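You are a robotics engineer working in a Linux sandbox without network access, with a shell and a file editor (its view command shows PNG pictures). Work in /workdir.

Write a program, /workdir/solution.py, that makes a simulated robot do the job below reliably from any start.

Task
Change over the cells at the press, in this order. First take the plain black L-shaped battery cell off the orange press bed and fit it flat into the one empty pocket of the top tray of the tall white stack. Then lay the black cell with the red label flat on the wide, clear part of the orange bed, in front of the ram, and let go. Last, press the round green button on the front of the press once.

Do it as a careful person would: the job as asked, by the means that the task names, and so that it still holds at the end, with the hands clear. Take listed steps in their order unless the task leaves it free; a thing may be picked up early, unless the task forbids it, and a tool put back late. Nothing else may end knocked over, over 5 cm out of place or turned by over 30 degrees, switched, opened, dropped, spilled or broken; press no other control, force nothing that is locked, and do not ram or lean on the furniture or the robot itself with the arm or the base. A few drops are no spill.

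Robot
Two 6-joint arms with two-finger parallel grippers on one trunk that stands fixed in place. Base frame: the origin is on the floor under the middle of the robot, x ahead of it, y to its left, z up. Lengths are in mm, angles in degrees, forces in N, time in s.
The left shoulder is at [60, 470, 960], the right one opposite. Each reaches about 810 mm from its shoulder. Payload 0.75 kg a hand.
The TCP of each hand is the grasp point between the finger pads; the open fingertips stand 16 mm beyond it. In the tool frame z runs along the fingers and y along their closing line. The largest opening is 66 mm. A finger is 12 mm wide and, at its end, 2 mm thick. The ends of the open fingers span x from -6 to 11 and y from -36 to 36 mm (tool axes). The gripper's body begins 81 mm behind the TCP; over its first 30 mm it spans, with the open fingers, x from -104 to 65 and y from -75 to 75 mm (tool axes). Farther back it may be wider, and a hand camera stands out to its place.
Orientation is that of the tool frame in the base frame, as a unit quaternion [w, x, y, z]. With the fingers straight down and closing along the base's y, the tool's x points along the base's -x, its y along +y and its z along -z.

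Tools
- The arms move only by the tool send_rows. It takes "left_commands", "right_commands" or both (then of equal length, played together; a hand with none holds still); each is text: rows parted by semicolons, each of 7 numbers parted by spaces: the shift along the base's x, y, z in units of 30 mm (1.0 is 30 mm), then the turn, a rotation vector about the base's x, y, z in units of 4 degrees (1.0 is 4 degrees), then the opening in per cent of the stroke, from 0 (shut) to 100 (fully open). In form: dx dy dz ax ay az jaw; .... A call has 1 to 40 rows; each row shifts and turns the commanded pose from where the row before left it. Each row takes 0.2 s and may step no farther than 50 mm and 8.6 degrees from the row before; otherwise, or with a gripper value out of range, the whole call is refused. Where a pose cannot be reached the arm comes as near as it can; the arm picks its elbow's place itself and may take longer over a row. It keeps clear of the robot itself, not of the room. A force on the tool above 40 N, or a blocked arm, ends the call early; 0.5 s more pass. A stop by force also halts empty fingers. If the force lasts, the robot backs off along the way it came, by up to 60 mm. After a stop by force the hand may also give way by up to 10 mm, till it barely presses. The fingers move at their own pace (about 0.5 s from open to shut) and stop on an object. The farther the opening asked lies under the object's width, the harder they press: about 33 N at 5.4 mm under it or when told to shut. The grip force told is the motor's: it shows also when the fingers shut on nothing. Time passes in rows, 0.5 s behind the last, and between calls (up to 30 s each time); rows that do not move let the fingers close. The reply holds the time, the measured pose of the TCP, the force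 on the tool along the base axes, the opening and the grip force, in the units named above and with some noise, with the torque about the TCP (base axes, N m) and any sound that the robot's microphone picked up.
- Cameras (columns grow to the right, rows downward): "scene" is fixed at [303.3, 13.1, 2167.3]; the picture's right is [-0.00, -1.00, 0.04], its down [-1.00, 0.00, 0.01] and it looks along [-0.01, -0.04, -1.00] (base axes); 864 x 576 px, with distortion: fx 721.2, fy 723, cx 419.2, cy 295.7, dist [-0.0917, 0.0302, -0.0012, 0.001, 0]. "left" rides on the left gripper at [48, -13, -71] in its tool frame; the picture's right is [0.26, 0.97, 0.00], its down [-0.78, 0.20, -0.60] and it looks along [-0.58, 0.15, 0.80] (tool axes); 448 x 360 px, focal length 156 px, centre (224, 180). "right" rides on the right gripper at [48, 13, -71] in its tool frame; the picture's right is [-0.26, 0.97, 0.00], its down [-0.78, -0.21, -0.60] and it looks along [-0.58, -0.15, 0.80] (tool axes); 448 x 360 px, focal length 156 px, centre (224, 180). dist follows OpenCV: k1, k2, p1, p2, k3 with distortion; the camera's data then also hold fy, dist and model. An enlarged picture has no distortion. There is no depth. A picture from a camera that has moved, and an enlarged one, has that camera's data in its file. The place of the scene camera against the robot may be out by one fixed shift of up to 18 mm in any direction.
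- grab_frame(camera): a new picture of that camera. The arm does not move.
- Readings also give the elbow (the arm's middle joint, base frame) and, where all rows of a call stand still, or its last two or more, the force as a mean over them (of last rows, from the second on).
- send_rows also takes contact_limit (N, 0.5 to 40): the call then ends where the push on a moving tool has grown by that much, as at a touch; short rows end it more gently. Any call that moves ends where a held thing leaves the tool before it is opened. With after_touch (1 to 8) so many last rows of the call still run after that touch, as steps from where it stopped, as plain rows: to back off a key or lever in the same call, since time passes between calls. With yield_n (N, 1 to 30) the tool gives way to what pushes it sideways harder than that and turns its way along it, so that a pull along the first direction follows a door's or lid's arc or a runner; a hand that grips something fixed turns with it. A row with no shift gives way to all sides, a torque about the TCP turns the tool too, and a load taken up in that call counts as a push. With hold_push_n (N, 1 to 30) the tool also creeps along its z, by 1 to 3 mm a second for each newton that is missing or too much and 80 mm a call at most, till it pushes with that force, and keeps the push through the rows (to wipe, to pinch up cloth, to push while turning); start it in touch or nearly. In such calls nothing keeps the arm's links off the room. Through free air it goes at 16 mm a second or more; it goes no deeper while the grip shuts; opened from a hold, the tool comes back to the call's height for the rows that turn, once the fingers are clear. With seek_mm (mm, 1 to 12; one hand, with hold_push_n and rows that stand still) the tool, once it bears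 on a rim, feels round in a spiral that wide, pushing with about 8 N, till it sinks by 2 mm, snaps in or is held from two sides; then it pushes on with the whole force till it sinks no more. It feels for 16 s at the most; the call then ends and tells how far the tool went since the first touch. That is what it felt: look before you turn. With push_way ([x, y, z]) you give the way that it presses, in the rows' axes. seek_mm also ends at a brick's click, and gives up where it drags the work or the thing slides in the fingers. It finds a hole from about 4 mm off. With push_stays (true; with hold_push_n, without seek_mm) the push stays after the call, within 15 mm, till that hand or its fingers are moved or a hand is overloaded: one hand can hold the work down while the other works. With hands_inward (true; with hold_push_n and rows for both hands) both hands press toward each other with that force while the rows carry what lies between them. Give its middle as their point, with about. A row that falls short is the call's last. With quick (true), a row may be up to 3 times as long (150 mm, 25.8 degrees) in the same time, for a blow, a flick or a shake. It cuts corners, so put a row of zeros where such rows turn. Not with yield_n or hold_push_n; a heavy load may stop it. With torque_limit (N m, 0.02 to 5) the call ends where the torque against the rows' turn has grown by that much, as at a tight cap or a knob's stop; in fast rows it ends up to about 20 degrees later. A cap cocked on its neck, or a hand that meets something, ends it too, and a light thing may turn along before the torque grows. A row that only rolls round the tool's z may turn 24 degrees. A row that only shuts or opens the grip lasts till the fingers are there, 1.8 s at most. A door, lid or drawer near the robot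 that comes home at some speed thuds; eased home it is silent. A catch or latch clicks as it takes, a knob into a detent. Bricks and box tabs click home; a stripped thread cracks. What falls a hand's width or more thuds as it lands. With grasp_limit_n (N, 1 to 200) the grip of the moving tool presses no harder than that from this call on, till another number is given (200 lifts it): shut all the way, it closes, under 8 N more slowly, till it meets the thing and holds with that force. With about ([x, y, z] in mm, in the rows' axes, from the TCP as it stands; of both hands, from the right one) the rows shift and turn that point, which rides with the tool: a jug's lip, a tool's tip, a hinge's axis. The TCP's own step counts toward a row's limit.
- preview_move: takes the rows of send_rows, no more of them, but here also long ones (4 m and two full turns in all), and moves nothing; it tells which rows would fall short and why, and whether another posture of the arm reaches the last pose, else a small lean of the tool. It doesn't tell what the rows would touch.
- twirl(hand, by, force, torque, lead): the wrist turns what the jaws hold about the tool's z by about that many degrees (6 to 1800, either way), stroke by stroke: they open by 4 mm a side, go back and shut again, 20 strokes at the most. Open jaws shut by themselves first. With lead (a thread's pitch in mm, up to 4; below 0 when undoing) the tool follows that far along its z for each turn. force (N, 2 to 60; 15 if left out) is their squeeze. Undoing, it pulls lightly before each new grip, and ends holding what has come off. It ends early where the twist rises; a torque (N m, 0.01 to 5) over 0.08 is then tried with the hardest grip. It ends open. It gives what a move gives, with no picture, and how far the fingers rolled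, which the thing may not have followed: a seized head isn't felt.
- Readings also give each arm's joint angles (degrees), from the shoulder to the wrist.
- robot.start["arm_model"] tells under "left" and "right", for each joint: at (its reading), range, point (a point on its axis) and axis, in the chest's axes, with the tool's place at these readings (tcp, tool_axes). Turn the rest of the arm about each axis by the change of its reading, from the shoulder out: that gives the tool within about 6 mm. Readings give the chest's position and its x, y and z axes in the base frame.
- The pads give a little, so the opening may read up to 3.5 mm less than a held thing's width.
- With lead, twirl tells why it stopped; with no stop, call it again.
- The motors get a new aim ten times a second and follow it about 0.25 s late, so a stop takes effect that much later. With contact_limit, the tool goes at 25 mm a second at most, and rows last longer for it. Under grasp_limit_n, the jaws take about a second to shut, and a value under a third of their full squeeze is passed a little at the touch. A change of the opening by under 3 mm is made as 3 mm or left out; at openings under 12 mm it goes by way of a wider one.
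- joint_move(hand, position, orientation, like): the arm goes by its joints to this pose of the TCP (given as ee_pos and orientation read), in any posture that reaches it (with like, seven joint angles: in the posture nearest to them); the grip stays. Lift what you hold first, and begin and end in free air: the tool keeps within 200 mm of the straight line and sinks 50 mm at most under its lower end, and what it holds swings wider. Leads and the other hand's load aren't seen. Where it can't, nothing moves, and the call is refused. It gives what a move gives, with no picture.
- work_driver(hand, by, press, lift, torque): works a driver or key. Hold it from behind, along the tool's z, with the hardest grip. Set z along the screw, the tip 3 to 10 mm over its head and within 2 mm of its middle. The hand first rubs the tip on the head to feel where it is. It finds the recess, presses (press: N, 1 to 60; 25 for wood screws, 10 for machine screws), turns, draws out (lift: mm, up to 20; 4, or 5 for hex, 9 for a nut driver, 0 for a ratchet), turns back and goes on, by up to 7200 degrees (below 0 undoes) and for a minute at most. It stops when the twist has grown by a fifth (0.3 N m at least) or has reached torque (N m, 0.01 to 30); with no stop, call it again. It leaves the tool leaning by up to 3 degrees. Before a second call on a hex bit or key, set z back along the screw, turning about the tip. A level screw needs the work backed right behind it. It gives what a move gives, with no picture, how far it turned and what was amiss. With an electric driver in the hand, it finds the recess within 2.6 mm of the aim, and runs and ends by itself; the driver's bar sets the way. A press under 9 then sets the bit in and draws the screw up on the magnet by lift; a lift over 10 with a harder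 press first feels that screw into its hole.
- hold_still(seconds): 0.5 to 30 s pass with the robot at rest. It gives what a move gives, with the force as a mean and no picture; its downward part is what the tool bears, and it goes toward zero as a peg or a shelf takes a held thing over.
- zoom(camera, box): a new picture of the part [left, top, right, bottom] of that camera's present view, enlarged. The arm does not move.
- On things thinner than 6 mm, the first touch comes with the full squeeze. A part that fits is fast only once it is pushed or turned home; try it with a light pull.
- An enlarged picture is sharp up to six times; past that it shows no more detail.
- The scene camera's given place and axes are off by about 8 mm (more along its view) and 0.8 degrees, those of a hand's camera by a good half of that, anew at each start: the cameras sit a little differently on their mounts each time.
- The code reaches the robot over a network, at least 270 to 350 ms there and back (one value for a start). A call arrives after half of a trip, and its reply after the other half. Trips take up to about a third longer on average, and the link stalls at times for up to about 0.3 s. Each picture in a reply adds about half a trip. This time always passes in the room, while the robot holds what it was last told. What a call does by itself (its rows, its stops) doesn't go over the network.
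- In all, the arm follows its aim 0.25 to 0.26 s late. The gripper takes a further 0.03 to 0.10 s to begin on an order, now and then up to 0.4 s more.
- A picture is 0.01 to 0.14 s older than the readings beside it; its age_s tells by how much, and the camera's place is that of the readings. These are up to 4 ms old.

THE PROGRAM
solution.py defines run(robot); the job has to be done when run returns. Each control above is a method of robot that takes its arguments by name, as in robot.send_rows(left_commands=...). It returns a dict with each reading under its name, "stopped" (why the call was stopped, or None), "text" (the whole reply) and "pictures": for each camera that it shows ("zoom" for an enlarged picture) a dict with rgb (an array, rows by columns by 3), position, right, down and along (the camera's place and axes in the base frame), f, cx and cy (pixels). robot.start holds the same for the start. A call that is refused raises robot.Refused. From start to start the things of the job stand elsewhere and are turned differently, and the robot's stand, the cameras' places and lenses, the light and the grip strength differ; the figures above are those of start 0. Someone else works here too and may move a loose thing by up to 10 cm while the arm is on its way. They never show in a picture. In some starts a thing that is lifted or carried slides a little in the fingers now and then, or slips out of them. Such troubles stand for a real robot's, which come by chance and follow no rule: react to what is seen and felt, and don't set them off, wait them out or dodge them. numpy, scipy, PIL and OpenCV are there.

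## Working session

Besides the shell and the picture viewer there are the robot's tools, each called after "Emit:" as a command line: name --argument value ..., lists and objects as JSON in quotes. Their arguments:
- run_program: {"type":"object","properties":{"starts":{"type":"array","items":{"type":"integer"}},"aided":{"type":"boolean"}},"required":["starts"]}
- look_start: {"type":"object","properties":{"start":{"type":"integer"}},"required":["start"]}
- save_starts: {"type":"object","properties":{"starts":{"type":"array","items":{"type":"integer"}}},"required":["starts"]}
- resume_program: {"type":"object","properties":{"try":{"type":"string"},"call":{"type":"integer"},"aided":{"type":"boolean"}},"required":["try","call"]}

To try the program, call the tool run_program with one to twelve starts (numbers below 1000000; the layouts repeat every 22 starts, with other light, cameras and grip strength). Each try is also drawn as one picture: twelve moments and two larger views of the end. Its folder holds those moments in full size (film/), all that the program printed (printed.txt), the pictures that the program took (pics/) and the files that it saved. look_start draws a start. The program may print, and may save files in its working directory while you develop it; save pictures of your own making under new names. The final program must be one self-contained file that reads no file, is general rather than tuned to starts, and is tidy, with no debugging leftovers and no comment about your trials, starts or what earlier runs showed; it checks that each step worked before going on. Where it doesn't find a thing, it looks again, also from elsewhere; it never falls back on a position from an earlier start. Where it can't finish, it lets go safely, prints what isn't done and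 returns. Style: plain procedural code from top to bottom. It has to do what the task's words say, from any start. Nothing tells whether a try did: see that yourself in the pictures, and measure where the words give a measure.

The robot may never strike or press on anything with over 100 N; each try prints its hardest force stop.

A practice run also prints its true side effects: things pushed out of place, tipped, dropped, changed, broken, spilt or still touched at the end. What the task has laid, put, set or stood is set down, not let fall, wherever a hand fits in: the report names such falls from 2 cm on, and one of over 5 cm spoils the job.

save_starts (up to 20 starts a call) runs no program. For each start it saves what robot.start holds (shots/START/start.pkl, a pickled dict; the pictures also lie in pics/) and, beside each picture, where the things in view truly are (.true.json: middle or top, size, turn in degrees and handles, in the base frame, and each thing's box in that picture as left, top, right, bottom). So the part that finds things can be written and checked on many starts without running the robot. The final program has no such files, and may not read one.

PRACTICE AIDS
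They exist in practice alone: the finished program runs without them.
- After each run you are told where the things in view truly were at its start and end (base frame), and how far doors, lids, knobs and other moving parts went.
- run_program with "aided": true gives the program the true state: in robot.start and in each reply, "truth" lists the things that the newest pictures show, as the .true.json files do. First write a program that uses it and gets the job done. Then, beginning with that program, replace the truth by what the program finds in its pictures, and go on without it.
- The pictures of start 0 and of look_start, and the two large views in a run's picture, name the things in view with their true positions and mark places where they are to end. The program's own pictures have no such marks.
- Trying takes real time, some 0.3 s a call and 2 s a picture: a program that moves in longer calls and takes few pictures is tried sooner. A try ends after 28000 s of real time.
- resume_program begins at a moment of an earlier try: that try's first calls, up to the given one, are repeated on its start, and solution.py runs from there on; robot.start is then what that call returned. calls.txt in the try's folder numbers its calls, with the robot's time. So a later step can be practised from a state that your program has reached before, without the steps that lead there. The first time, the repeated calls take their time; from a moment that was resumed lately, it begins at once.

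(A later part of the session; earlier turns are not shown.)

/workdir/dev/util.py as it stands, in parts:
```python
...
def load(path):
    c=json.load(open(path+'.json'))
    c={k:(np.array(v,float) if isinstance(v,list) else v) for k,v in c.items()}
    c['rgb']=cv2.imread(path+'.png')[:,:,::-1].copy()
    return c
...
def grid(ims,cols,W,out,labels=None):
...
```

Emit:
run_program --starts '[0,2,8,9]'

```text
start 0: the program ran to its end; ended at 185 s after 74 calls; force stops 0; side effects: none; picture: runs/012_start0/film.png
truly, at the start (base frame, mm): battery cell middle [430.0, 11.0, 877.0], turned -44.0 degrees; top tray middle right pocket top [429.0, 201.0, 860.0], turned -89.0 degrees; red-flagged battery cell middle [390.0, -340.0, 762.0], turned -90.0 degrees; orange press bed top [425.0, -2.0, 875.0], turned -90.0 degrees; green press button middle [368.0, -110.0, 836.0], slid to -0.0 (shut 0.0, open 3.0); cell tabs middle [368.0, 169.0, 863.0], turned to 12.7 degrees (shut 0.0, open 20.0); battery cell middle [330.0, 199.0, 862.0], turned -89.0 degrees; cell tabs middle [478.0, 16.0, 878.0], turned to 18.0 degrees (shut 0.0, open 20.0); press ram middle [529.0, -50.0, 931.0], slid to 0.0 (shut 0.0, open 10.0); cell tray middle [426.0, 263.0, 861.0], turned -89.0 degrees; cell tabs middle [364.0, 293.0, 863.0], turned to 17.4 degrees (shut 0.0, open 20.0); cell tray middle [426.0, 263.0, 852.0], turned -89.0 degrees; battery cell middle [528.0, 203.0, 862.0], turned -89.0 degrees; cell tray middle [426.0, 263.0, 842.0], turned -89.0 degrees; cell tray middle [426.0, 263.0, 833.0], turned -89.0 degrees; battery cell middle [327.0, 322.0, 862.0], turned -89.0 degrees
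truly, at the end (base frame, mm): battery cell middle [427.0, 201.0, 862.0], turned -89.0 degrees; top tray middle right pocket top [429.0, 201.0, 860.0], turned -89.0 degrees; red-flagged battery cell middle [425.0, -4.0, 877.0], turned -90.0 degrees; orange press bed top [425.0, -2.0, 875.0], turned -90.0 degrees; green press button middle [368.0, -110.0, 836.0], slid to -0.0 (shut 0.0, open 3.0); battery cell middle [326.0, 323.0, 862.0], turned -89.0 degrees; battery cell middle [425.0, 325.0, 862.0], turned -89.0 degrees; cell tabs middle [363.0, 293.0, 863.0], turned to 17.3 degrees (shut 0.0, open 20.0); digital caliper middle [393.0, -440.0, 763.0], turned -167.0 degrees; cell tabs middle [462.0, 295.0, 863.0], turned to 17.4 degrees (shut 0.0, open 20.0); caliper thumb wheel middle [439.0, -434.0, 766.0], turned to 38.2 degrees (shut 0.0, open 360.0); battery cell middle [523.0, 327.0, 862.0], turned -89.0 degrees; caliper slider middle [483.0, -436.0, 769.0], slid to 4.0 (shut 0.0, open 190.0); cell tray middle [426.0, 263.0, 861.0], turned -89.0 degrees; cell tray middle [427.0, 263.0, 852.0], turned -88.0 degrees; cell tray middle [426.0, 263.0, 842.0], turned -89.0 degrees
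truly, parts that move: green press button slides from 0 (shut) to 3 (open) mm: -0 at the start, -0 to 3 on the way, -0 at the end; cell tabs turns from 0 (shut) to 20 (open) degrees: 12.7 at the start, 12.7 to 12.7 on the way, 12.7 at the end; cell tabs turns from 0 (shut) to 20 (open) degrees: 18 at the start, 18 to 18 on the way, 18 at the end; press ram slides from 0 (shut) to 10 (open) mm: 0 at the start, 0 to 0.1 on the way, 0 at the end; cell tabs turns from 0 (shut) to 20 (open) degrees: 17.4 at the start, 17.4 to 17.4 on the way, 17.4 at the end; cell tabs turns from 0 (shut) to 20 (open) degrees: 17.4 at the start, 17.4 to 17.4 on the way, 17.4 at the end; press power switch turns from -22 (shut) to 22 (open) degrees: 22 at the start, 22 to 22 on the way, 22 at the end; caliper thumb wheel turns from 0 (shut) to 360 (open) degrees: 38.2 at the start, 38.2 to 38.2 on the way, 38.2 at the end
Done.

start 2: the program ran to its end; ended at 217 s after 87 calls; force stops 0; side effects: none; picture: runs/012_start2/film.png
truly, at the start (base frame, mm): battery cell middle [411.0, 37.0, 877.0], turned 0.0 degrees; top tray middle right pocket top [429.0, 251.0, 860.0], turned -89.0 degrees; red-flagged battery cell middle [390.0, -290.0, 762.0], turned -90.0 degrees; orange press bed top [425.0, 48.0, 875.0], turned -90.0 degrees; green press button middle [368.0, -60.0, 836.0], slid to -0.0 (shut 0.0, open 3.0); cell tabs middle [442.0, 74.0, 878.0], turned to 18.0 degrees (shut 0.0, open 20.0); press power switch middle [348.0, -70.0, 789.0], turned to 22.0 degrees (shut -22.0, open 22.0); press ram middle [529.0, 0.0, 931.0], slid to 0.0 (shut 0.0, open 10.0); cell tabs middle [368.0, 219.0, 863.0], turned to 12.7 degrees (shut 0.0, open 20.0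); battery cell middle [330.0, 249.0, 862.0], turned -89.0 degrees; cell tabs middle [427.0, -321.0, 762.0], turned to -0.0 degrees (shut 0.0, open 20.0); cell tabs middle [364.0, 343.0, 863.0], turned to 17.4 degrees (shut 0.0, open 20.0); cell tray middle [426.0, 313.0, 861.0], turned -89.0 degrees; cell tray middle [426.0, 313.0, 852.0], turned -89.0 degrees; battery cell middle [327.0, 372.0, 862.0], turned -89.0 degrees; battery cell middle [528.0, 253.0, 862.0], turned -89.0 degrees
truly, at the end (base frame, mm): battery cell middle [428.0, 250.0, 862.0], turned -89.0 degrees; top tray middle right pocket top [430.0, 251.0, 860.0], turned -89.0 degrees; red-flagged battery cell middle [426.0, 47.0, 877.0], turned -90.0 degrees; orange press bed top [425.0, 48.0, 875.0], turned -90.0 degrees; battery cell middle [327.0, 372.0, 862.0], turned -89.0 degrees; battery cell middle [426.0, 375.0, 862.0], turned -88.0 degrees; cell tabs middle [365.0, 343.0, 863.0], turned to 17.4 degrees (shut 0.0, open 20.0); cell tabs middle [464.0, 345.0, 863.0], turned to 17.4 degrees (shut 0.0, open 20.0); cell tray middle [427.0, 313.0, 861.0], turned -89.0 degrees; battery cell middle [525.0, 377.0, 862.0], turned -89.0 degrees; cell tray middle [428.0, 313.0, 852.0], turned -88.0 degrees; cell tray middle [427.0, 313.0, 842.0], turned -88.0 degrees; digital caliper middle [393.0, -390.0, 763.0], turned -167.0 degrees; cell tray middle [426.0, 313.0, 833.0], turned -89.0 degrees; caliper power key middle [460.0, -401.0, 775.0], slid to -0.0 (shut 0.0, open 1.0); cell tray middle [426.0, 313.0, 823.0], turned -89.0 degrees
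truly, parts that move: green press button slides from 0 (shut) to 3 (open) mm: -0 at the start, -0 to 3 on the way, -0 at the end; cell tabs turns from 0 (shut) to 20 (open) degrees: 18 at the start, 18 to 18 on the way, 18 at the end; press power switch turns from -22 (shut) to 22 (open) degrees: 22 at the start, 22 to 22 on the way, 22 at the end; press ram slides from 0 (shut) to 10 (open) mm: 0 at the start, 0 to 0 on the way, 0 at the end; cell tabs turns from 0 (shut) to 20 (open) degrees: 12.7 at the start, 12.7 to 12.7 on the way, 12.7 at the end; cell tabs turns from 0 (shut) to 20 (open) degrees: -0 at the start, -0 to -0 on the way, -0 at the end; cell tabs turns from 0 (shut) to 20 (open) degrees: 17.4 at the start, 17.4 to 17.4 on the way, 17.4 at the end; cell tabs turns from 0 (shut) to 20 (open) degrees: 17.4 at the start, 17.4 to 17.4 on the way, 17.4 at the end
Done.

start 8: the program ran to its end; ended at 225 s after 97 calls; force stops 1, the hardest at 40 N; side effects: none; picture: runs/012_start8/film.png
truly, at the start (base frame, mm): battery cell middle [435.0, 43.0, 877.0], turned 144.0 degrees; top tray middle right pocket top [429.0, 251.0, 860.0], turned -89.0 degrees; red-flagged battery cell middle [390.0, -290.0, 762.0], turned -90.0 degrees; orange press bed top [425.0, 48.0, 875.0], turned -90.0 degrees; green press button middle [368.0, -60.0, 836.0], slid to -0.0 (shut 0.0, open 3.0); cell tabs middle [388.0, 31.0, 878.0], turned to 18.0 degrees (shut 0.0, open 20.0); cell tabs middle [368.0, 219.0, 863.0], turned to 12.7 degrees (shut 0.0, open 20.0); battery cell middle [330.0, 249.0, 862.0], turned -89.0 degrees; press ram middle [529.0, 0.0, 931.0], slid to 0.0 (shut 0.0, open 10.0); cell tray middle [426.0, 313.0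, 861.0], turned -89.0 degrees; battery cell middle [528.0, 253.0, 862.0], turned -89.0 degrees; cell tray middle [426.0, 313.0, 852.0], turned -89.0 degrees; cell tabs middle [364.0, 343.0, 863.0], turned to 17.4 degrees (shut 0.0, open 20.0); press power switch middle [348.0, -70.0, 789.0], turned to 22.0 degrees (shut -22.0, open 22.0); cell tray middle [426.0, 313.0, 842.0], turned -89.0 degrees; cell tray middle [426.0, 313.0, 833.0], turned -89.0 degrees
truly, at the end (base frame, mm): battery cell middle [427.0, 253.0, 862.0], turned -89.0 degrees; top tray middle right pocket top [429.0, 252.0, 860.0], turned -89.0 degrees; red-flagged battery cell middle [424.0, 46.0, 877.0], turned -90.0 degrees; orange press bed top [425.0, 48.0, 875.0], turned -90.0 degrees; green press button middle [368.0, -60.0, 836.0], slid to -0.0 (shut 0.0, open 3.0); battery cell middle [327.0, 373.0, 862.0], turned -89.0 degrees; battery cell middle [426.0, 376.0, 862.0], turned -89.0 degrees; cell tabs middle [364.0, 343.0, 863.0], turned to 17.4 degrees (shut 0.0, open 20.0); cell tabs middle [464.0, 346.0, 863.0], turned to 17.4 degrees (shut 0.0, open 20.0); battery cell middle [525.0, 377.0, 862.0], turned -89.0 degrees; cell tray middle [426.0, 313.0, 861.0], turned -89.0 degrees; cell tray middle [427.0, 313.0, 852.0], turned -88.0 degrees; digital caliper middle [393.0, -390.0, 763.0], turned -167.0 degrees; cell tray middle [426.0, 313.0, 842.0], turned -89.0 degrees; cell tray middle [426.0, 313.0, 833.0], turned -89.0 degrees; caliper thumb wheel middle [439.0, -384.0, 766.0], turned to 38.2 degrees (shut 0.0, open 360.0)
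truly, parts that move: green press button slides from 0 (shut) to 3 (open) mm: -0 at the start, -0 to 3 on the way, -0 at the end; cell tabs turns from 0 (shut) to 20 (open) degrees: 18 at the start, 18 to 18 on the way, 18 at the end; cell tabs turns from 0 (shut) to 20 (open) degrees: 12.7 at the start, 12.7 to 12.7 on the way, 12.7 at the end; press ram slides from 0 (shut) to 10 (open) mm: 0 at the start, 0 to 1.1 on the way, 0 at the end; cell tabs turns from 0 (shut) to 20 (open) degrees: 17.4 at the start, 17.4 to 17.4 on the way, 17.4 at the end; press power switch turns from -22 (shut) to 22 (open) degrees: 22 at the start, 22 to 22 on the way, 22 at the end; cell tabs turns from 0 (shut) to 20 (open) degrees: 17.4 at the start, 17.4 to 17.4 on the way, 17.4 at the end; caliper power key slides from 0 (shut) to 1 (open) mm: -0 at the start, -0 to -0 on the way, -0 at the end
Done.

start 9: the program ran to its end; ended at 222 s after 99 calls; force stops 0; side effects: none; picture: runs/012_start9/film.png
truly, at the start (base frame, mm): battery cell middle [447.0, 58.0, 877.0], turned -135.0 degrees; top tray middle right pocket top [429.0, 251.0, 860.0], turned -89.0 degrees; red-flagged battery cell middle [390.0, -290.0, 762.0], turned -90.0 degrees; orange press bed top [425.0, 48.0, 875.0], turned -90.0 degrees; green press button middle [368.0, -60.0, 836.0], slid to -0.0 (shut 0.0, open 3.0); cell tabs middle [368.0, 219.0, 863.0], turned to 12.7 degrees (shut 0.0, open 20.0); battery cell middle [330.0, 249.0, 862.0], turned -89.0 degrees; cell tabs middle [451.0, 10.0, 878.0], turned to 18.0 degrees (shut 0.0, open 20.0); cell tabs middle [364.0, 343.0, 863.0], turned to 17.4 degrees (shut 0.0, open 20.0); cell tray middle [426.0, 313.0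, 861.0], turned -89.0 degrees; cell tray middle [426.0, 313.0, 852.0], turned -89.0 degrees; press ram middle [529.0, 0.0, 931.0], slid to 0.0 (shut 0.0, open 10.0); battery cell middle [327.0, 373.0, 862.0], turned -88.0 degrees; cell tray middle [426.0, 313.0, 842.0], turned -89.0 degrees; battery cell middle [527.0, 253.0, 862.0], turned -89.0 degrees; cell tray middle [426.0, 313.0, 833.0], turned -89.0 degrees
truly, at the end (base frame, mm): battery cell middle [448.0, 166.0, 873.0], turned -136.0 degrees; top tray middle right pocket top [429.0, 251.0, 860.0], turned -89.0 degrees; red-flagged battery cell middle [390.0, -290.0, 762.0], turned -90.0 degrees; orange press bed top [425.0, 48.0, 875.0], turned -90.0 degrees; green press button middle [368.0, -60.0, 836.0], slid to -0.0 (shut 0.0, open 3.0); battery cell middle [327.0, 373.0, 862.0], turned -88.0 degrees; battery cell middle [425.0, 375.0, 862.0], turned -88.0 degrees; cell tabs middle [364.0, 343.0, 863.0], turned to 17.4 degrees (shut 0.0, open 20.0); cell tabs middle [463.0, 345.0, 863.0], turned to 17.4 degrees (shut 0.0, open 20.0); battery cell middle [524.0, 377.0, 862.0], turned -89.0 degrees; cell tray middle [426.0, 313.0, 861.0], turned -89.0 degrees; cell tray middle [426.0, 313.0, 852.0], turned -89.0 degrees; digital caliper middle [393.0, -389.0, 763.0], turned -167.0 degrees; cell tray middle [426.0, 313.0, 842.0], turned -89.0 degrees; cell tray middle [426.0, 313.0, 833.0], turned -89.0 degrees; caliper thumb wheel middle [439.0, -384.0, 766.0], turned to 38.2 degrees (shut 0.0, open 360.0)
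truly, parts that move: green press button slides from 0 (shut) to 3 (open) mm: -0 at the start, -0 to -0 on the way, -0 at the end; cell tabs turns from 0 (shut) to 20 (open) degrees: 12.7 at the start, 12.7 to 12.7 on the way, 12.7 at the end; cell tabs turns from 0 (shut) to 20 (open) degrees: 18 at the start, 18 to 18 on the way, 18 at the end; cell tabs turns from 0 (shut) to 20 (open) degrees: 17.4 at the start, 17.4 to 17.4 on the way, 17.4 at the end; press ram slides from 0 (shut) to 10 (open) mm: 0 at the start, 0 to 0 on the way, 0 at the end; press power switch turns from -22 (shut) to 22 (open) degrees: 22 at the start, 22 to 22 on the way, 22 at the end; cell tabs turns from 0 (shut) to 20 (open) degrees: 17.4 at the start, 17.4 to 17.4 on the way, 17.4 at the end; cell tabs turns from 0 (shut) to 20 (open) degrees: 16.5 at the start, 16.5 to 16.5 on the way, 16.5 at the end
Not done: the plain cell is not in its pocket, the red-label cell not laid, the button not pressed.
```

```bash
cd /workdir; tail -n 28 runs/012_start0/trace.txt | cut -c1-170; echo; grep -v "measure_cell None" runs/012_start9/trace.txt | cut -c1-170 | head -75
```

```text
 53 fix bed True [-9.7 1.9 -2.7 -3.3 -1.6 0.6] 1.00/67
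 54 move r [401.3 2.7 890.3 90.2 -0.2 -8.3] miss [ 0.8 -0.1 6. 0.5 -0.6 0.3] w 34.9 e46 F [-13. -15. -2.]
 55 measure_cell [415. 3. 893.1 -89.7 -0.5 -0.4] 0.81/56
 55 fix bed True [-9.7 2. -2.8 -3.4 -1.6 0.6] 0.94/32
 56 move rT [401.3 2.7 876.9 90.2 -0.2 -8.3] miss [-0.7 -1.7 -0.8 -0.1 0.1 -0.2] w 34.9 e49 F [6. 7. 8.]
 57 measure_cell [413.3 1.3 872.8 -90.2 -0.2 -0.2] 1.00/69
 57 fix bed True [-9.5 2. -2.4 -3.3 -1.5 0.5] 1.00/67
 58 set_opening 40.0 40.0 0.7
 59 move r [400.2 0.7 911.1 89.7 0.1 -8.3] miss [ 1. 0.3 -0.1 -0.1 0.1 0. ] w 40.0 e43 F [-2. -2. -8.]
 60 set_opening 66.0 65.9 0.0
 60 put True
 61 fix bed True [-8.6 0.8 -2.2 -3.1 -0.9 0.7] 0.93/107
 61 measure_cell [413.7 0.6 872.4 -90. 0.7 -1.3] 1.00/100
 61 lies_on_bed True [ 2.4 -0.3 -2.6 -0. 1.3 0.7]
 62 move r [ 280.7 -105. 831.7 -0. -50.6 -0. ] miss [ 1.1 -0.9 10.3 -2. -1.2 -0.9] w 65.9 e116 F [-0. -3. 6.]
 63 move r [ 315.7 -105. 831.7 -0. -50.6 -0. ] miss [-0.4 -2.5 -2.8 -0.4 0.1 -0. ] w 65.9 e116 F [-4. -9. 7.]
 64 measure_button [ -9.5 -14. 0.3] 1.00/45
 65 move r [ 338.4 -119. 822.2 -0. -50.6 0. ] miss [-0.8 -0.1 -0.2 -0. 0.2 -0. ] w 65.9 e117 F [-2. 1. 6.]
 66 measure_button [ 0.2 0.7 -0.3] 1.00/45
 68 set_opening 0 0.0 22.9
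 SOUND 69 heard: click
 69 move rT [ 356.7 -118.2 822.4 -0. -50.6 0. ] miss [-4.8 0.5 -0.1 0. 0.5 -0.1] w 0.0 e116 F [-13. -13. 8.]
 70 move r [ 330.7 -118.2 822.4 -0. -50.6 0. ] miss [ 0.2 0.3 1.2 -0.1 -0.2 -0.1] w 0.0 e118 F [ 5. 10. -11.]
 71 set_opening 66.0 65.9 0.1
 73 move r [ 280.7 -105. 831.7 -0. -50.6 -0. ] miss [ 0.4 2.8 1.8 0.4 -0.4 0.2] w 65.9 e117 F [ 1. -3. -7.]
 73 press_button True
 74 move r [ 330. -540. 1060. -0. -0. -0.] miss [ 2.1 1.2 0.9 0.8 1. -0.9] w 65.9 e98 F [-11. 3. -7.]
cpu 7.882343347999999

 1 move l [ 330. 540. 1060. -0. -0. -0.] miss [-1.5 1.3 1.5 -1.1 0.5 -0. ] w 65.9 e102 F [8. 2. 0.]
 2 move r [ 330. -540. 1060. -0. -0. -0.] miss [-1.1 -1.2 1.7 1.1 0.6 -0.1] w 65.9 e101 F [6. 0. 5.]
 3 find_bed [390. -18. 875. -0. 0. 0.]
 4 match_tray [312. 294. 860. -90. 0. 0.] [62. 99.] 0.62
 5 move l [ 297.7 304. 1059.2 -34.9 -4.1 2.9] miss [ 1.2 0.1 1.1 -0. -0.4 0.1] w 65.9 e104 F [10. -8. 6.]
 6 match_tray [408. 300. 860. -87. 0. 0.] [62. 0.] 0.69
 6 fix tray True [ -9.1 -16.4 1.5 3.8 -2.8 -2.2] 0.90/363
 6 match_tray [411. 294. 860. -90. 0. 0.] [62. 0.] 0.76
 7 move l [375.4 256.2 895.1 -34.1 -12.3 8.3] miss [-2.4 1.9 -4.2 0.3 0.8 0.2] w 65.9 e119 F [0. 1. 7.]
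 8 calibrate_camera True [ 46.1 -11.2 -68.4] 0.89/64
 9 move l [ 330. 540. 1060. -0. -0. -0.] miss [ 3.7 -2.3 2.5 -0.4 -0.6 -0.4] w 65.9 e97 F [-7. -2. -3.]
 10 measure_cell [ 428.8 41.6 870.1 -135.5 -0.6 1. ] 0.85/85
 10 match_cell bed [ 428.8 41.6 870.1 -135.5 -0.6 1. ] 0.45
 10 match_cell tray None 0.0
 10 measure_cell [ 367.7 -303.4 757.8 -90.6 -0.1 -1.2] 1.00/100
 10 match_cell bench None 0.0
 11 move l [410.3 63.2 976.4 -49.3 -9.7 11.2] miss [-2.3 0.1 -8.5 0.5 0.4 0.4] w 65.9 e71 F [ 2. -1. 5.]
 12 fix bed True [-26.9 -23. 1.3 3.2 0.8 -1.9] 0.94/203
 12 measure_cell [ 413.3 39.5 874.5 -135.2 5. -1.1] 0.94/94
 12 match_cell bed [ 413.3 39.5 874.5 -135.2 5. -1.1] 0.82
 12 plan_grip 3.4 66.0 [411. 232. 860. -90. 0. 0.] 180 28 -9
 13 move l [398.6 54.6 915. 44.8 -14.5 -20. ] miss [ 0.2 1.7 -2.9 3.1 0.1 -0.1] w 65.9 e45 F [ 4. -5. 5.]
 14 fix bed True [-35.1 -26.1 3.4 2.3 -3.5 -1.5] 1.00/123
 14 measure_cell [ 412.6 39.8 872.8 -135.  0.1 -1. ] 0.99/93
 15 move l [397.5 54.9 886.9 45. -19. -19.9] miss [-0.8 0.8 -2.5 0.4 0.2 -0.1] w 65.9 e52 F [ 16. -26. -2.]
 16 fix bed True [-34.8 -25.9 3.6 2.1 -3.5 -2.3] 0.97/97
 16 measure_cell [ 412.4 40.2 873.4 -135.7 -1.2 0. ] 0.99/99
 17 move lT [397.3 55.6 874.9 44.3 -20.3 -18.8] miss [-1.1 -0.9 4.3 -0.4 -0.1 -0.5] w 65.9 e56 F [ 7. -11. -1.]
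 18 fix bed True [-34.5 -26.7 3.6 2.1 -3.4 -2.3] 0.98/94
 18 measure_cell [ 412.4 39.8 873.4 -135.7 -1.1 0.1] 0.99/99
 19 move lT [397.3 55.2 872.8 44.3 -20.2 -18.7] miss [-0.7 -1.6 6.3 -0.5 -0.5 -0.7] w 65.9 e56 F [ 11. -19. 12.]
 20 fix bed True [-34.7 -26.7 3.6 2. -3.5 -2.3] 0.98/95
 20 measure_cell [ 412.4 39.8 873.4 -135.7 -1.1 0.1] 0.98/98
 21 move lT [397.3 55.2 870.8 44.3 -20.2 -18.7] miss [-0.6 -1.6 8.4 -0.7 -0.4 -0.6] w 65.9 e56 F [-10. 12. 4.]
 22 fix bed True [-34.5 -26.6 3.6 2. -3.5 -2.3] 0.97/94
 22 measure_cell [ 412.4 39.7 873.4 -135.7 -1.1 0.1] 0.98/98
 23 move l [397. 53.5 914.2 43.8 -20.7 -17.9] miss [ 2.3 -2.3 1. -0.5 -0.2 0.1] w 65.9 e51 F [ 2. -2. -9.]
 24 set_opening 66.0 65.9 0.1
 24 pick False
 25 fix bed True [-35.2 -25.9 3.8 2.2 -3.6 -1.8] 0.99/131
 25 measure_cell [ 412.5 40.4 872.6 -135.1 0.4 -1. ] 1.00/93
 25 plan_grip 2.3 66.0 [411. 232. 860. -90. 0. 0.] 180 22 -9
 26 move l [397.3 55.6 911.3 44.9 -14.8 -16.1] miss [-1.3 1.5 2.9 -0.2 0.1 0.4] w 65.9 e49 F [-1. 0. 5.]
 27 fix bed True [-34.7 -24.5 2.1 2.3 -3.8 -1.7] 0.99/121
 27 measure_cell [ 412.3 40.2 872.4 -135.3 -0.6 -1.1] 0.99/90
 28 move l [397.1 55.4 885.8 44.7 -15.8 -16.1] miss [-1.5 0.3 -2.4 0. 0.2 -0.4] w 65.9 e53 F [ 4. -4. 5.]
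 29 fix bed True [-34.8 -25.4 2.3 2.3 -3.5 -2.1] 0.97/96
 29 measure_cell [ 412.3 39.8 873.2 -135.5 -1.1 -0.2] 1.00/100
 30 move lT [397.2 55.1 874.3 44.5 -16.4 -15.2] miss [ 0.5 -0.8 3.5 -0.1 0.2 -0.1] w 65.9 e55 F [ 14. -21. 2.]
 31 fix bed True [-34.4 -25.4 2.7 2.3 -3.4 -2.1] 0.98/95
 31 measure_cell [ 412.4 39.6 873.5 -135.5 -0.8 -0.1] 1.00/100
 32 move lT [397.3 54.9 872.7 44.5 -16. -15.1] miss [ 0.7 -0.5 5.6 -0.1 -0.4 -0.2] w 65.9 e56 F [ 11. -19. 11.]
 33 fix bed True [-34.5 -25.5 2.8 2.2 -3.3 -2.2] 0.98/94
 33 measure_cell [ 412.4 39.8 873.2 -135.6 -1.3 0. ] 1.00/100
 34 move lT [397.3 55.2 870.2 44.4 -16.5 -15. ] miss [ 0.1 -0.9 8.3 0.3 -0.7 -0.8] w 65.9 e57 F [ 8. -13. 17.]
 35 fix bed True [-34.5 -25.8 2.9 2.2 -3.3 -2.3] 0.98/94
 35 measure_cell [ 412.5 39.8 873.3 -135.6 -1.2 0.1] 1.00/100
 36 move l [397.7 53.9 913.7 43.5 -17.4 -14.9] miss [ 2.5 -1.7 -1.6 0.1 0. 0.5] w 65.9 e51 F [ 4. -5. -7.]
 37 set_opening 66.0 65.9 0.1
 37 pick False
 38 fix bed True [-35. -25.5 3.1 2.1 -3.6 -1.9] 0.98/126
 38 measure_cell [ 412.4 40.2 872.4 -135.4 -0.6 -0.8] 1.00/95
 38 plan_grip 1.9 57.0 [411. 232. 860. -90. 0. 0.] 180 22 -4.5
 39 move l [400.4 52.3 910.8 44.6 -15.8 -15.8] miss [ 0.2 2.3 3. -0.1 -0.5 -0.2] w 65.9 e49 F [ 2. -3. 6.]
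 40 fix bed True [-34.9 -24.9 2.5 2.2 -3.6 -1.8] 0.99/125
 40 measure_cell [ 412.2 40.1 872.5 -135.4 -0.8 -0.8] 1.00/91
 41 move l [400.3 52.2 885.9 44.6 -16. -15.8] miss [-2.1 0.7 -2.4 0. 0.3 0. ] w 57.0 e52 F [-10. 13. 1.]
 42 fix bed True [-34.7 -25.6 2.5 2.2 -3.5 -2.1] 0.98/95
 42 measure_cell [ 412.2 39.8 873.3 -135.6 -1.1 -0.1] 1.00/100
 43 move lT [400.3 51.9 874.4 44.4 -16.3 -15.1] miss [ 0.5 -0.7 3.8 -0.1 0.2 -0.2] w 57.2 e53 F [ 16. -22. 2.]
 44 fix bed True [-34.5 -25.6 2.5 2.3 -3.4 -2.2] 0.98/93
 44 measure_cell [ 412.4 39.7 873.6 -135.6 -0.9 0.1] 1.00/100
 45 move lT [400.4 51.9 872.7 44.4 -16.2 -15. ] miss [ 0.6 -0.7 5.5 -0.1 -0. -0.2] w 57.2 e54 F [ 14. -20. 3.]
 46 fix bed True [-34.5 -25.6 2.6 2.4 -3.3 -2.2] 0.98/92
 46 measure_cell [ 412.4 39.7 873.6 -135.6 -0.8 0. ] 1.00/100
```

View /workdir/runs/012_start9/film.png

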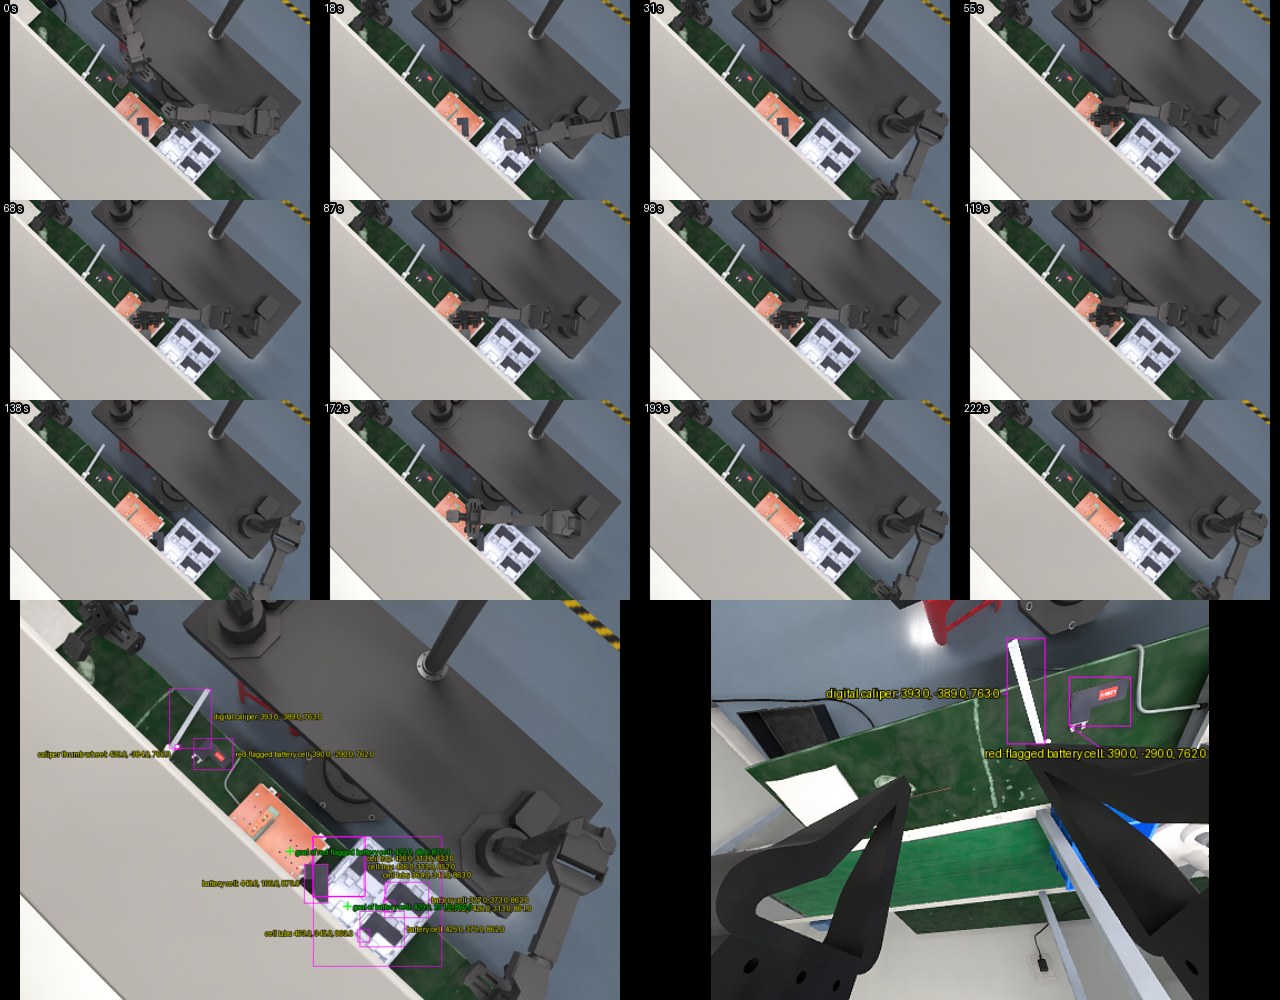

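```bash
cd /workdir; grep -v "measure_cell None" runs/012_start9/trace.txt | cut -c1-170 | sed -n 76,125p; echo;  grep -v "measure_cell None" runs/012_start8/trace.txt | cut -c1-170 | sed -n 15,70p; grep -n -A4 -B6 STOP runs/012_start8/trace.txt | cut -c1-170 | tail -12
```

```text
 47 move lT [400.4 51.8 870.7 44.4 -16.1 -15. ] miss [ 0.6 -0.7 7.6 -0. -0.3 -0.3] w 57.2 e54 F [-1. -1. 11.]
 48 fix bed True [-34.5 -25.6 2.5 2.2 -3.2 -2.2] 0.98/92
 48 measure_cell [ 412.4 39.8 873.5 -135.6 -0.9 0.1] 1.00/100
 49 move l [401.1 51.1 913.3 44.1 -16.4 -14.8] miss [ 2.3 -1.6 -2.2 -0.1 0.2 0.2] w 57.0 e48 F [ 1. 0. -8.]
 50 set_opening 66.0 65.9 0.0
 50 pick False
 51 fix bed True [-35.1 -25.1 2.7 2.4 -3.7 -1.6] 0.98/132
 51 measure_cell [ 412.3 40.2 872.2 -135.4 -0.6 -0.9] 1.00/97
 51 plan_grip 2.4 48.0 [411. 232. 860. -90. 0. 0.] 180 28 0
 52 move l [403.5 49. 911.1 44.6 -19.7 -19.7] miss [-1.7 1.1 -3.2 0.3 0.2 -0.3] w 65.9 e45 F [ 3. -3. 5.]
 53 fix bed True [-35.1 -25.5 3.9 2.1 -3.4 -1.7] 0.98/128
 53 measure_cell [ 412.4 40.3 872.8 -135.7 -0.8 -0.3] 0.99/95
 54 move l [403.7 49.2 886.5 44.3 -19.9 -19.1] miss [ 1.1 2.6 -1.4 0.6 -0.2 0. ] w 48.1 e49 F [-4. 6. 3.]
 55 fix bed True [-34.9 -26.4 3.8 2.2 -3.5 -2. ] 0.97/91
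 55 measure_cell [ 412.1 39.7 873.6 -135.7 -1.1 0.2] 1.00/100
 56 move lT [403.3 48.7 875.2 44.3 -20.2 -18.6] miss [ 1.2 0.8 3.5 0.1 -0.2 -0.2] w 48.5 e51 F [ 15. -20. 3.]
 57 fix bed True [-34.9 -27.1 3.8 2.2 -3.4 -2.1] 0.97/84
 57 measure_cell [ 412.2 39.3 873.7 -135.7 -1.  0.2] 0.98/98
 58 move lT [403.3 48.3 873.3 44.3 -20.1 -18.6] miss [ 0.9 -0. 5.4 0.2 -0.7 -0.5] w 48.3 e52 F [-8. 12. 5.]
 59 fix bed True [-34.9 -27.1 4. 2.1 -3.4 -2.2] 0.97/84
 59 measure_cell [ 412.2 39.2 873.7 -135.7 -1.1 0.2] 0.98/98
 60 move lT [403.4 48.1 871.3 44.3 -20.2 -18.6] miss [ 1. 0.1 7.6 -0. -0.5 -0.6] w 48.3 e52 F [-8. 7. 9.]
 61 fix bed True [-34.9 -27.1 4. 2.1 -3.4 -2.2] 0.97/85
 61 measure_cell [ 412.2 39.2 873.7 -135.7 -1.  0.2] 0.98/98
 62 set_opening 0 35.0 33.1
 63 move l [403.8 48.4 913.8 43.9 -20.8 -18.3] miss [ 3.3 -2.4 -1. -0.3 -0. 0.3] w 34.8 e46 F [-0. 1. -8.]
 63 pick True
 STOP 64 stopped in row 8 left hand: the held thing left the tool; the commanded pose is now the measured one
 64 move l [399.3 232.9 900.4 89.4 -0.7 -27.3] miss [ -0.8 -25.2 18.7 -0.7 -1.1 -45.2] w 0.0 e92 F [-5. 6. -3.]
 65 set_opening 40.0 40.1 0.1
 66 move l [401.9 205.5 954. 44.2 -20.4 -17.8] miss [ 1.5 -0.9 -2.2 0.2 -0.1 0.2] w 40.1 e88 F [ 1. 0. -9.]
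 67 set_opening 66.0 65.9 0.0
 67 put False
 68 move l [ 330. 540. 1060. -0. -0. -0.] miss [ 3.4 0.4 3.7 -1.6 0.9 0.9] w 65.9 e90 F [-11. -5. -7.]
 69 match_cell bed None 0.0
 69 match_cell tray None 0.0
 69 measure_cell [ 367.7 -303.8 757. -90.7 -0.4 -1.1] 1.00/100
 69 match_cell bench None 0.0
 70 match_cell bed None 0.0
 70 match_cell tray None 0.0
 70 measure_cell [ 367.8 -303.4 758.3 -90.7 0.2 -1.6] 1.00/100
 70 match_cell bench None 0.0
 71 move l [ 366.2 325.4 1097.2 -25.3 -13.4 6.3] miss [-0.4 -0.9 -0.6 0.3 0. 0.1] w 65.9 e90 F [-9. 3. -5.]
 72 match_cell bed None 0.0
 72 measure_cell [397.2 337.6 859.8 -89.6 -0.7 0.9] 0.71/44
 72 match_cell tray [397.2 337.6 859.8 -89.6 -0.7 0.9] 0.47
 72 match_cell bench None 0.0
 73 move l [370.7 348. 966. -21.4 -13.8 5.4] miss [-4.4 0.2 -0.2 0.1 0.3 -0.3] w 65.9 e114 F [0. 1. 7.]
 74 fix tray True [-15.2 -18.5 2.3 4.4 -1.5 -4.1] 0.83/252
 74 match_cell tray None 0.0

 10 measure_cell [ 387.1 -312.8 758.4 -89.8 -0.9 0.2] 1.00/100
 10 match_cell bench None 0.0
 11 move l [412.7 43.7 974.8 -50.4 -9.5 11.4] miss [-1.9 -0.4 -9.4 0.7 0.1 -0. ] w 65.9 e66 F [ 5. -5. 5.]
 12 fix bed True [ -1.6 -20.2 1.3 -0.3 1.1 -2.6] 0.94/208
 12 measure_cell [434.4 20.6 870.8 144.1 -0.2 1.4] 1.00/100
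 12 match_cell bed [434.4 20.6 870.8 144.1 -0.2 1.4] 0.78
 12 plan_grip 2.4 48.0 [422.2 229. 860. -88. 0. 0. ] 180 28 0
 13 move l [441.8 30.9 909.3 -35.9 -22. 17. ] miss [ 1. 3.9 1.1 0.2 -0.4 0.4] w 65.9 e84 F [ 2. -3. 6.]
 14 fix bed True [ -1.5 -18. -0.4 0.5 0.1 -1.8] 0.96/106
 15 move l [443.4 37.4 943.8 -34.7 -23.5 15.6] miss [ 1.4 -1.7 -2.8 0.2 0.3 0.2] w 65.9 e80 F [-0. 0. -9.]
 16 set_opening 66.0 65.9 0.0
 16 pick False
 17 fix bed True [ -0.5 -18.3 -1.1 0.3 0.3 -2.1] 0.95/122
 18 move l [416.2 42.5 977. -50.2 -9.5 11.4] miss [-1.2 -0.4 2.7 -0.4 0.3 -0.1] w 65.9 e65 F [-15. 15. -6.]
 19 fix bed True [ -2.9 -20.4 0.8 -0.4 0.3 -2.6] 0.94/217
 19 measure_cell [421.8 -7.4 869.9 147.1 -1.8 -0.4] 1.00/100
 19 match_cell bed [421.8 -7.4 869.9 147.1 -1.8 -0.4] 0.8
 19 plan_grip 1.3 48.0 [422.2 229. 860. -88. 0. 0. ] 180 22 0
 20 move l [428.5 3. 908.5 -32.9 -19.7 11.3] miss [-1.9 0.8 -2.1 0.6 -0.7 -0.1] w 65.9 e71 F [ 1. -1. 6.]
 21 fix bed True [ -2.4 -18.7 -0.8 0.6 0.4 -2.2] 0.90/132
 21 measure_cell [421.3 -6.1 872.7 146.6 -0.8 0.7] 1.00/100
 22 move l [428.1 4.4 886. -33.4 -18.6 12.4] miss [-0.4 1.4 0.7 0.1 0.1 0.1] w 47.9 e74 F [ 3. -6. 6.]
 23 fix bed True [ -2.2 -18.3 -0.6 0.2 0.3 -2.1] 0.90/105
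 23 measure_cell [421.2 -6. 873.3 146.6 -0.5 1.1] 0.99/99
 24 move lT [428. 4.5 874.5 -33.4 -18.3 12.9] miss [0.3 0.8 2.7 0.1 0. 0.1] w 48.2 e74 F [-2. 0. 10.]
 25 fix bed True [ -2.2 -18. -0.2 0.1 0. -2.2] 0.89/86
 25 measure_cell [421. -5.7 873.3 146.4 -0.5 1.2] 1.00/100
 26 move lT [427.9 4.8 872.5 -33.6 -18.4 13. ] miss [ 0.4 0.4 5.1 -0.2 -0.2 0.1] w 48.6 e74 F [ 4. -5. 16.]
 27 fix bed True [ -2.3 -17.8 -0.2 0.3 0. -2.2] 0.89/87
 27 measure_cell [421. -5.7 873.4 146.5 -0.5 1.1] 1.00/100
 28 set_opening 0 34.9 31.3
 29 move l [430.1 4.9 912.7 -33.6 -19. 13.4] miss [-2.5 -3. -3.3 0.6 0.9 0.2] w 34.9 e70 F [ 6. -8. -5.]
 29 pick True
 30 move l [409. 228.6 899.4 92.2 0.9 -21.7] miss [3.3 2. 9.3 3.3 0.3 0.1] w 34.9 e80 F [ 3. -3. 5.]
 31 measure_cell [424.4 231.6 904.6 -87.7 0.5 -3.1] 0.92/61
 31 fix tray True [ -5.7 -20.5 -0.6 -1.6 3.4 -0.8] 0.90/142
 32 move l [410. 229.3 876.2 92. 0.7 -21.8] miss [-2.2 -0.3 -2.2 0. 0.3 -0.2] w 34.9 e87 F [ 15. -13. -4.]
 33 measure_cell [419.8 228.7 869.7 -88.1 0.4 -0. ] 0.77/51
 33 fix tray True [ -6.4 -20.6 -0.7 -0.6 3.1 -0.6] 0.85/150
 34 move l [410. 229.3 876.3 91.9 0.6 -21.8] miss [ 0.5 -0.9 1.6 -0.2 -0.1 0.3] w 34.9 e87 F [ 4. -3. -7.]
 35 measure_cell [422.6 228.2 873.5 -87.7 -0.2 0.2] 0.89/59
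 35 fix tray True [ -6.7 -20.9 -0.5 -0.6 3. -0.8] 0.87/170
 36 move lT [410.1 229.3 862.8 91.9 0.7 -21.8] miss [-1. 2.2 1.1 0.4 -0.2 -0.1] w 34.9 e88 F [0. 0. 6.]
 37 measure_cell [421.3 231. 860.2 -88.2 -0.6 -0.3] 0.88/58
 37 fix tray True [ -5.6 -20.2 -1. -0.6 3.1 -0.3] 0.77/136
 38 set_opening 40.0 40.0 0.1
 39 move l [409.9 231.9 897.5 92.4 0.8 -22. ] miss [ 0. 2.1 1.8 0.5 0. -0.2] w 40.0 e86 F [-1. 2. -9.]
 40 set_opening 66.0 65.9 0.0
 40 put True
 41 fix tray True [ -7.5 -21.7 -0.4 -0.9 2.8 -0.9] 0.85/256
 41 measure_cell [420.9 231.5 858.7 -87.9 -0.6 -0.6] 0.90/90
 41 lies_in_pocket True [-2.5 -1.2 -1.3 0.1 0.5 -0.6]
 42 move l [ 330. 540. 1060. -0. -0. -0.] miss [ 3.4 -2.8 2.7 -1.4 2.1 0.8] w 65.9 e99 F [-11. -3. -9.]
 44 move r [ 402.5 -23.7 1000.6 52.5 -9. -11.8] miss [ 0. -0.5 -10.1 -0.5 0.5 -0.1] w 65.9 e53 F [1. 1. 7.]
 45 fix bed True [-10.5 -25. 5.9 0.4 -0.7 -2.1] 0.94/212
 46 move r [388.2 -20.7 910.1 53.8 -8.7 -12. ] miss [-0.7 -0.8 0.5 0.1 -0.2 -0.1] w 65.9 e59 F [3. 4. 7.]
93- 55 move r [ 376.5 -305.9 775.4 88.8 -0.8 -23. ] miss [-2. -0.2 -0.5 -0. 0.5 0.4] w 47.9 e123 F [ 3. -1. 6.]
94- 56 fix bench True [ -4.1 -16.8 1.5 0.1 -0.8 -2. ] False
95- 56 measure_cell [ 388.7 -306.8 762.3 -91.3 -0.7 -1.7] 0.99/99
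96- 57 move rT [ 376.2 -306.6 763.5 88.7 -1.1 -23. ] miss [ 1.3 -0.1 2.1 0.2 -0.4 -0.4] w 48.2 e124 F [ 4. -1. 13.]
97- 58 fix bench True [ -4.1 -16.8 1.5 0.1 -0.8 -2. ] False
98- 58 measure_cell [ 388.6 -307.2 762.4 -91.3 -1. -1.4] 0.99/95
99: STOP 59 stopped in row 1 right hand: the force on the tool passed its limit at 40 N the readings are from after the stop; the commanded pose is now the measured one
100- 59 set_opening 0 41.0 0.0
101- 60 set_opening 40.0 41.0 0.1
102- 61 move r [ 377.8 -306.7 800.7 88.2 -1.8 -23.2] miss [ 6.3 2.8 7.4 0.6 -1.1 -0.1] w 41.0 e122 F [ -2. -0. -11.]
103- 62 set_opening 66.0 65.9 0.1
```

```bash
cd /workdir; cat > dev/t17.py <<'E'
from replay import *
run=sys.argv[1]; calls=[int(a) for a in sys.argv[2:]]
s,log=pickle.load(open(f'/workdir/runs/{run}/log.pkl','rb'))
for c in calls:
    n,k,o=log[c-1]; print(c,n,str(k)[:300]); print(' ',' | '.join(l for l in o['text'].split('\n') if any(w in l for w in('clock','force','stop','heard','width','moment'))))
E
python3 dev/t17.py 012_start8 57 59 60; python3 dev/t17.py 012_start9 62 63 64; python3 - <<'E'
import sys; sys.path.insert(0,'/workdir/dev')
from replay import *
s,log=pickle.load(open('/workdir/runs/012_start9/log.pkl','rb'))
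ims=[log[c-1][2]['pictures']['zoom']['rgb'] for c in (3,69)]
grid(ims,2,864,'/workdir/v/b.png')
print([ (i+1,l[0]) for i,l in enumerate(log) if i>70 and l[0]=='zoom'])
ims=[log[c-1][2]['pictures']['zoom']['rgb'] for c in (61,72,74)]+[l[2]['pictures']['zoom']['rgb'] for l in log[76:] if l[0]=='zoom' and l[1]['camera']=='left'][:3]
grid(ims,3,560,'/workdir/v/a.png')
E
```

```text
57 send_rows {'right_commands': '0.0447 -0.0478 -0.1702 0.0112 -0.0940 -0.1105 72.7273;0.0234 -0.0267 -0.1141 0.0001 -0.0622 -0.0628 72.7273;0.0066 -0.0053 -0.0648 -0.0025 -0.0351 -0.0209 72.7273;0.0030 -0.0028 -0.0306 -0.0018 -0.0164 -0.0099 72.7273;0.0000 0.0000 0.0000 0.0000 0.0000 0.0000 72.7273;0.0000 0.000
  clock: 147.1 | left_contact_force: [-0.9, 0.0, 0.0] | left_mean force: [-1.9, -0.53, -0.05] | left_moment: [-0.01, -0.06, 0.06] | left_grip_width: 65.9 | left_gripper_force: 0.1 | right_contact_force: [3.8, -1.1, 12.6] | right_mean force: [4.89, -0.66, 12.14] | right_moment: [-0.04, 0.7, 0.4] | right_grip_width: 48.2 | right_gripper_force: 0.9
59 send_rows {'right_commands': '0.0000 0.0000 0.0000 0.0000 0.0000 0.0000 0.0000;0.0000 0.0000 0.0000 0.0000 0.0000 0.0000 0.0000;0.0000 0.0000 0.0000 0.0000 0.0000 0.0000 0.0000'}
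  clock: 148.6 | left_contact_force: [-1.1, 0.1, -0.5] | left_mean force: [-1.53, -0.58, 0.35] | left_moment: [0.06, -0.24, 0.04] | left_grip_width: 65.9 | left_gripper_force: 0.1 | right_contact_force: [4.4, 1.0, -0.1] | right_mean force: [2.71, -1.26, 13.5] | right_moment: [0.0, 0.12, 0.05] | right_grip_width: 41.0 | right_gripper_force: 0.0 | stops so far: 1, the hardest at 40 N | stopped in row 1 (right hand): the force on the tool passed its limit at 40 N (the readings are from after the stop); the commanded pose is now the measured one
60 send_rows {'right_commands': '0.0000 0.0000 0.0000 0.0000 0.0000 0.0000 60.6061;0.0000 0.0000 0.0000 0.0000 0.0000 0.0000 60.6061;0.0000 0.0000 0.0000 0.0000 0.0000 0.0000 60.6061'}
  clock: 150.0 | left_contact_force: [-0.8, -1.0, -1.3] | left_mean force: [-0.9, -0.42, -1.05] | left_moment: [0.05, -0.18, -0.01] | left_grip_width: 65.9 | left_gripper_force: 0.0 | right_contact_force: [3.8, 1.7, -0.1] | right_mean force: [4.21, 2.0, -0.57] | right_moment: [0.0, 0.06, 0.08] | right_grip_width: 41.0 | right_gripper_force: 0.1 | stops so far: 1, the hardest at 40 N
62 send_rows {'left_commands': '0.0000 0.0000 0.0000 0.0000 0.0000 0.0000 0.0000;0.0000 0.0000 0.0000 0.0000 0.0000 0.0000 0.0000;0.0000 0.0000 0.0000 0.0000 0.0000 0.0000 0.0000'}
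  clock: 119.0 | left_contact_force: [6.7, -15.4, 15.2] | left_mean force: [2.13, -7.44, 14.23] | left_moment: [0.71, 0.51, 0.21] | left_grip_width: 35.0 | left_gripper_force: 33.1 | right_contact_force: [0.3, -0.1, -0.5] | right_mean force: [0.39, 0.08, 0.16] | right_moment: [-0.01, -0.02, 0.03] | right_grip_width: 65.9 | right_gripper_force: 0.0
63 send_rows {'left_commands': '0.0602 -0.0592 0.8186 -0.2663 -0.2526 -0.0740 0.0000;0.0602 -0.0592 0.8186 -0.2663 -0.2526 -0.0740 0.0000;-0.0014 0.0027 0.2626 0.0007 -0.0010 -0.0007 0.0000;-0.0032 0.0039 0.1750 -0.0004 0.0006 -0.0004 0.0000;-0.0026 0.0030 0.0991 -0.0006 0.0008 -0.0002 0.0000;-0.0014 0.0016 0.04
  clock: 121.4 | left_contact_force: [-0.1, 1.1, -7.9] | left_mean force: [-0.2, 0.99, -7.86] | left_moment: [-0.41, -0.14, -0.13] | left_grip_width: 34.8 | left_gripper_force: 33.2 | right_contact_force: [0.3, 0.7, -0.8] | right_mean force: [0.46, -0.13, 0.3] | right_moment: [-0.02, -0.01, -0.07] | right_grip_width: 65.9 | right_gripper_force: 0.0
64 send_rows {'left_commands': '0.0000 0.0000 -0.0000 0.0000 0.0000 0.0000 0.0000;-0.0032 0.8648 -0.1518 0.0981 0.0482 0.0549 0.0000;-0.0228 0.7746 -0.0101 0.0027 -0.0025 -0.0015 0.0000;-0.0225 0.7738 -0.0097 0.0183 0.0115 -0.0467 0.0000;-0.0223 0.7732 -0.0093 0.0035 -0.0031 -0.0011 0.0000;-0.0222 0.7727 -0.0089
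  clock: 124.5 | left_contact_force: [-5.4, 5.5, -2.7] | left_moment: [-0.44, -0.18, -0.14] | left_grip_width: 0.0 | left_gripper_force: 23.2 | right_contact_force: [0.2, 0.0, -0.1] | right_moment: [0.01, 0.0, -0.03] | right_grip_width: 65.9 | right_gripper_force: 0.0 | stopped in row 8 (left hand): the held thing left the tool; the commanded pose is now the measured one
[(72, 'zoom'), (74, 'zoom'), (76, 'zoom'), (78, 'zoom'), (79, 'zoom'), (81, 'zoom'), (83, 'zoom'), (85, 'zoom'), (87, 'zoom'), (89, 'zoom'), (90, 'zoom'), (92, 'zoom'), (94, 'zoom'), (96, 'zoom'), (98, 'zoom')]
```

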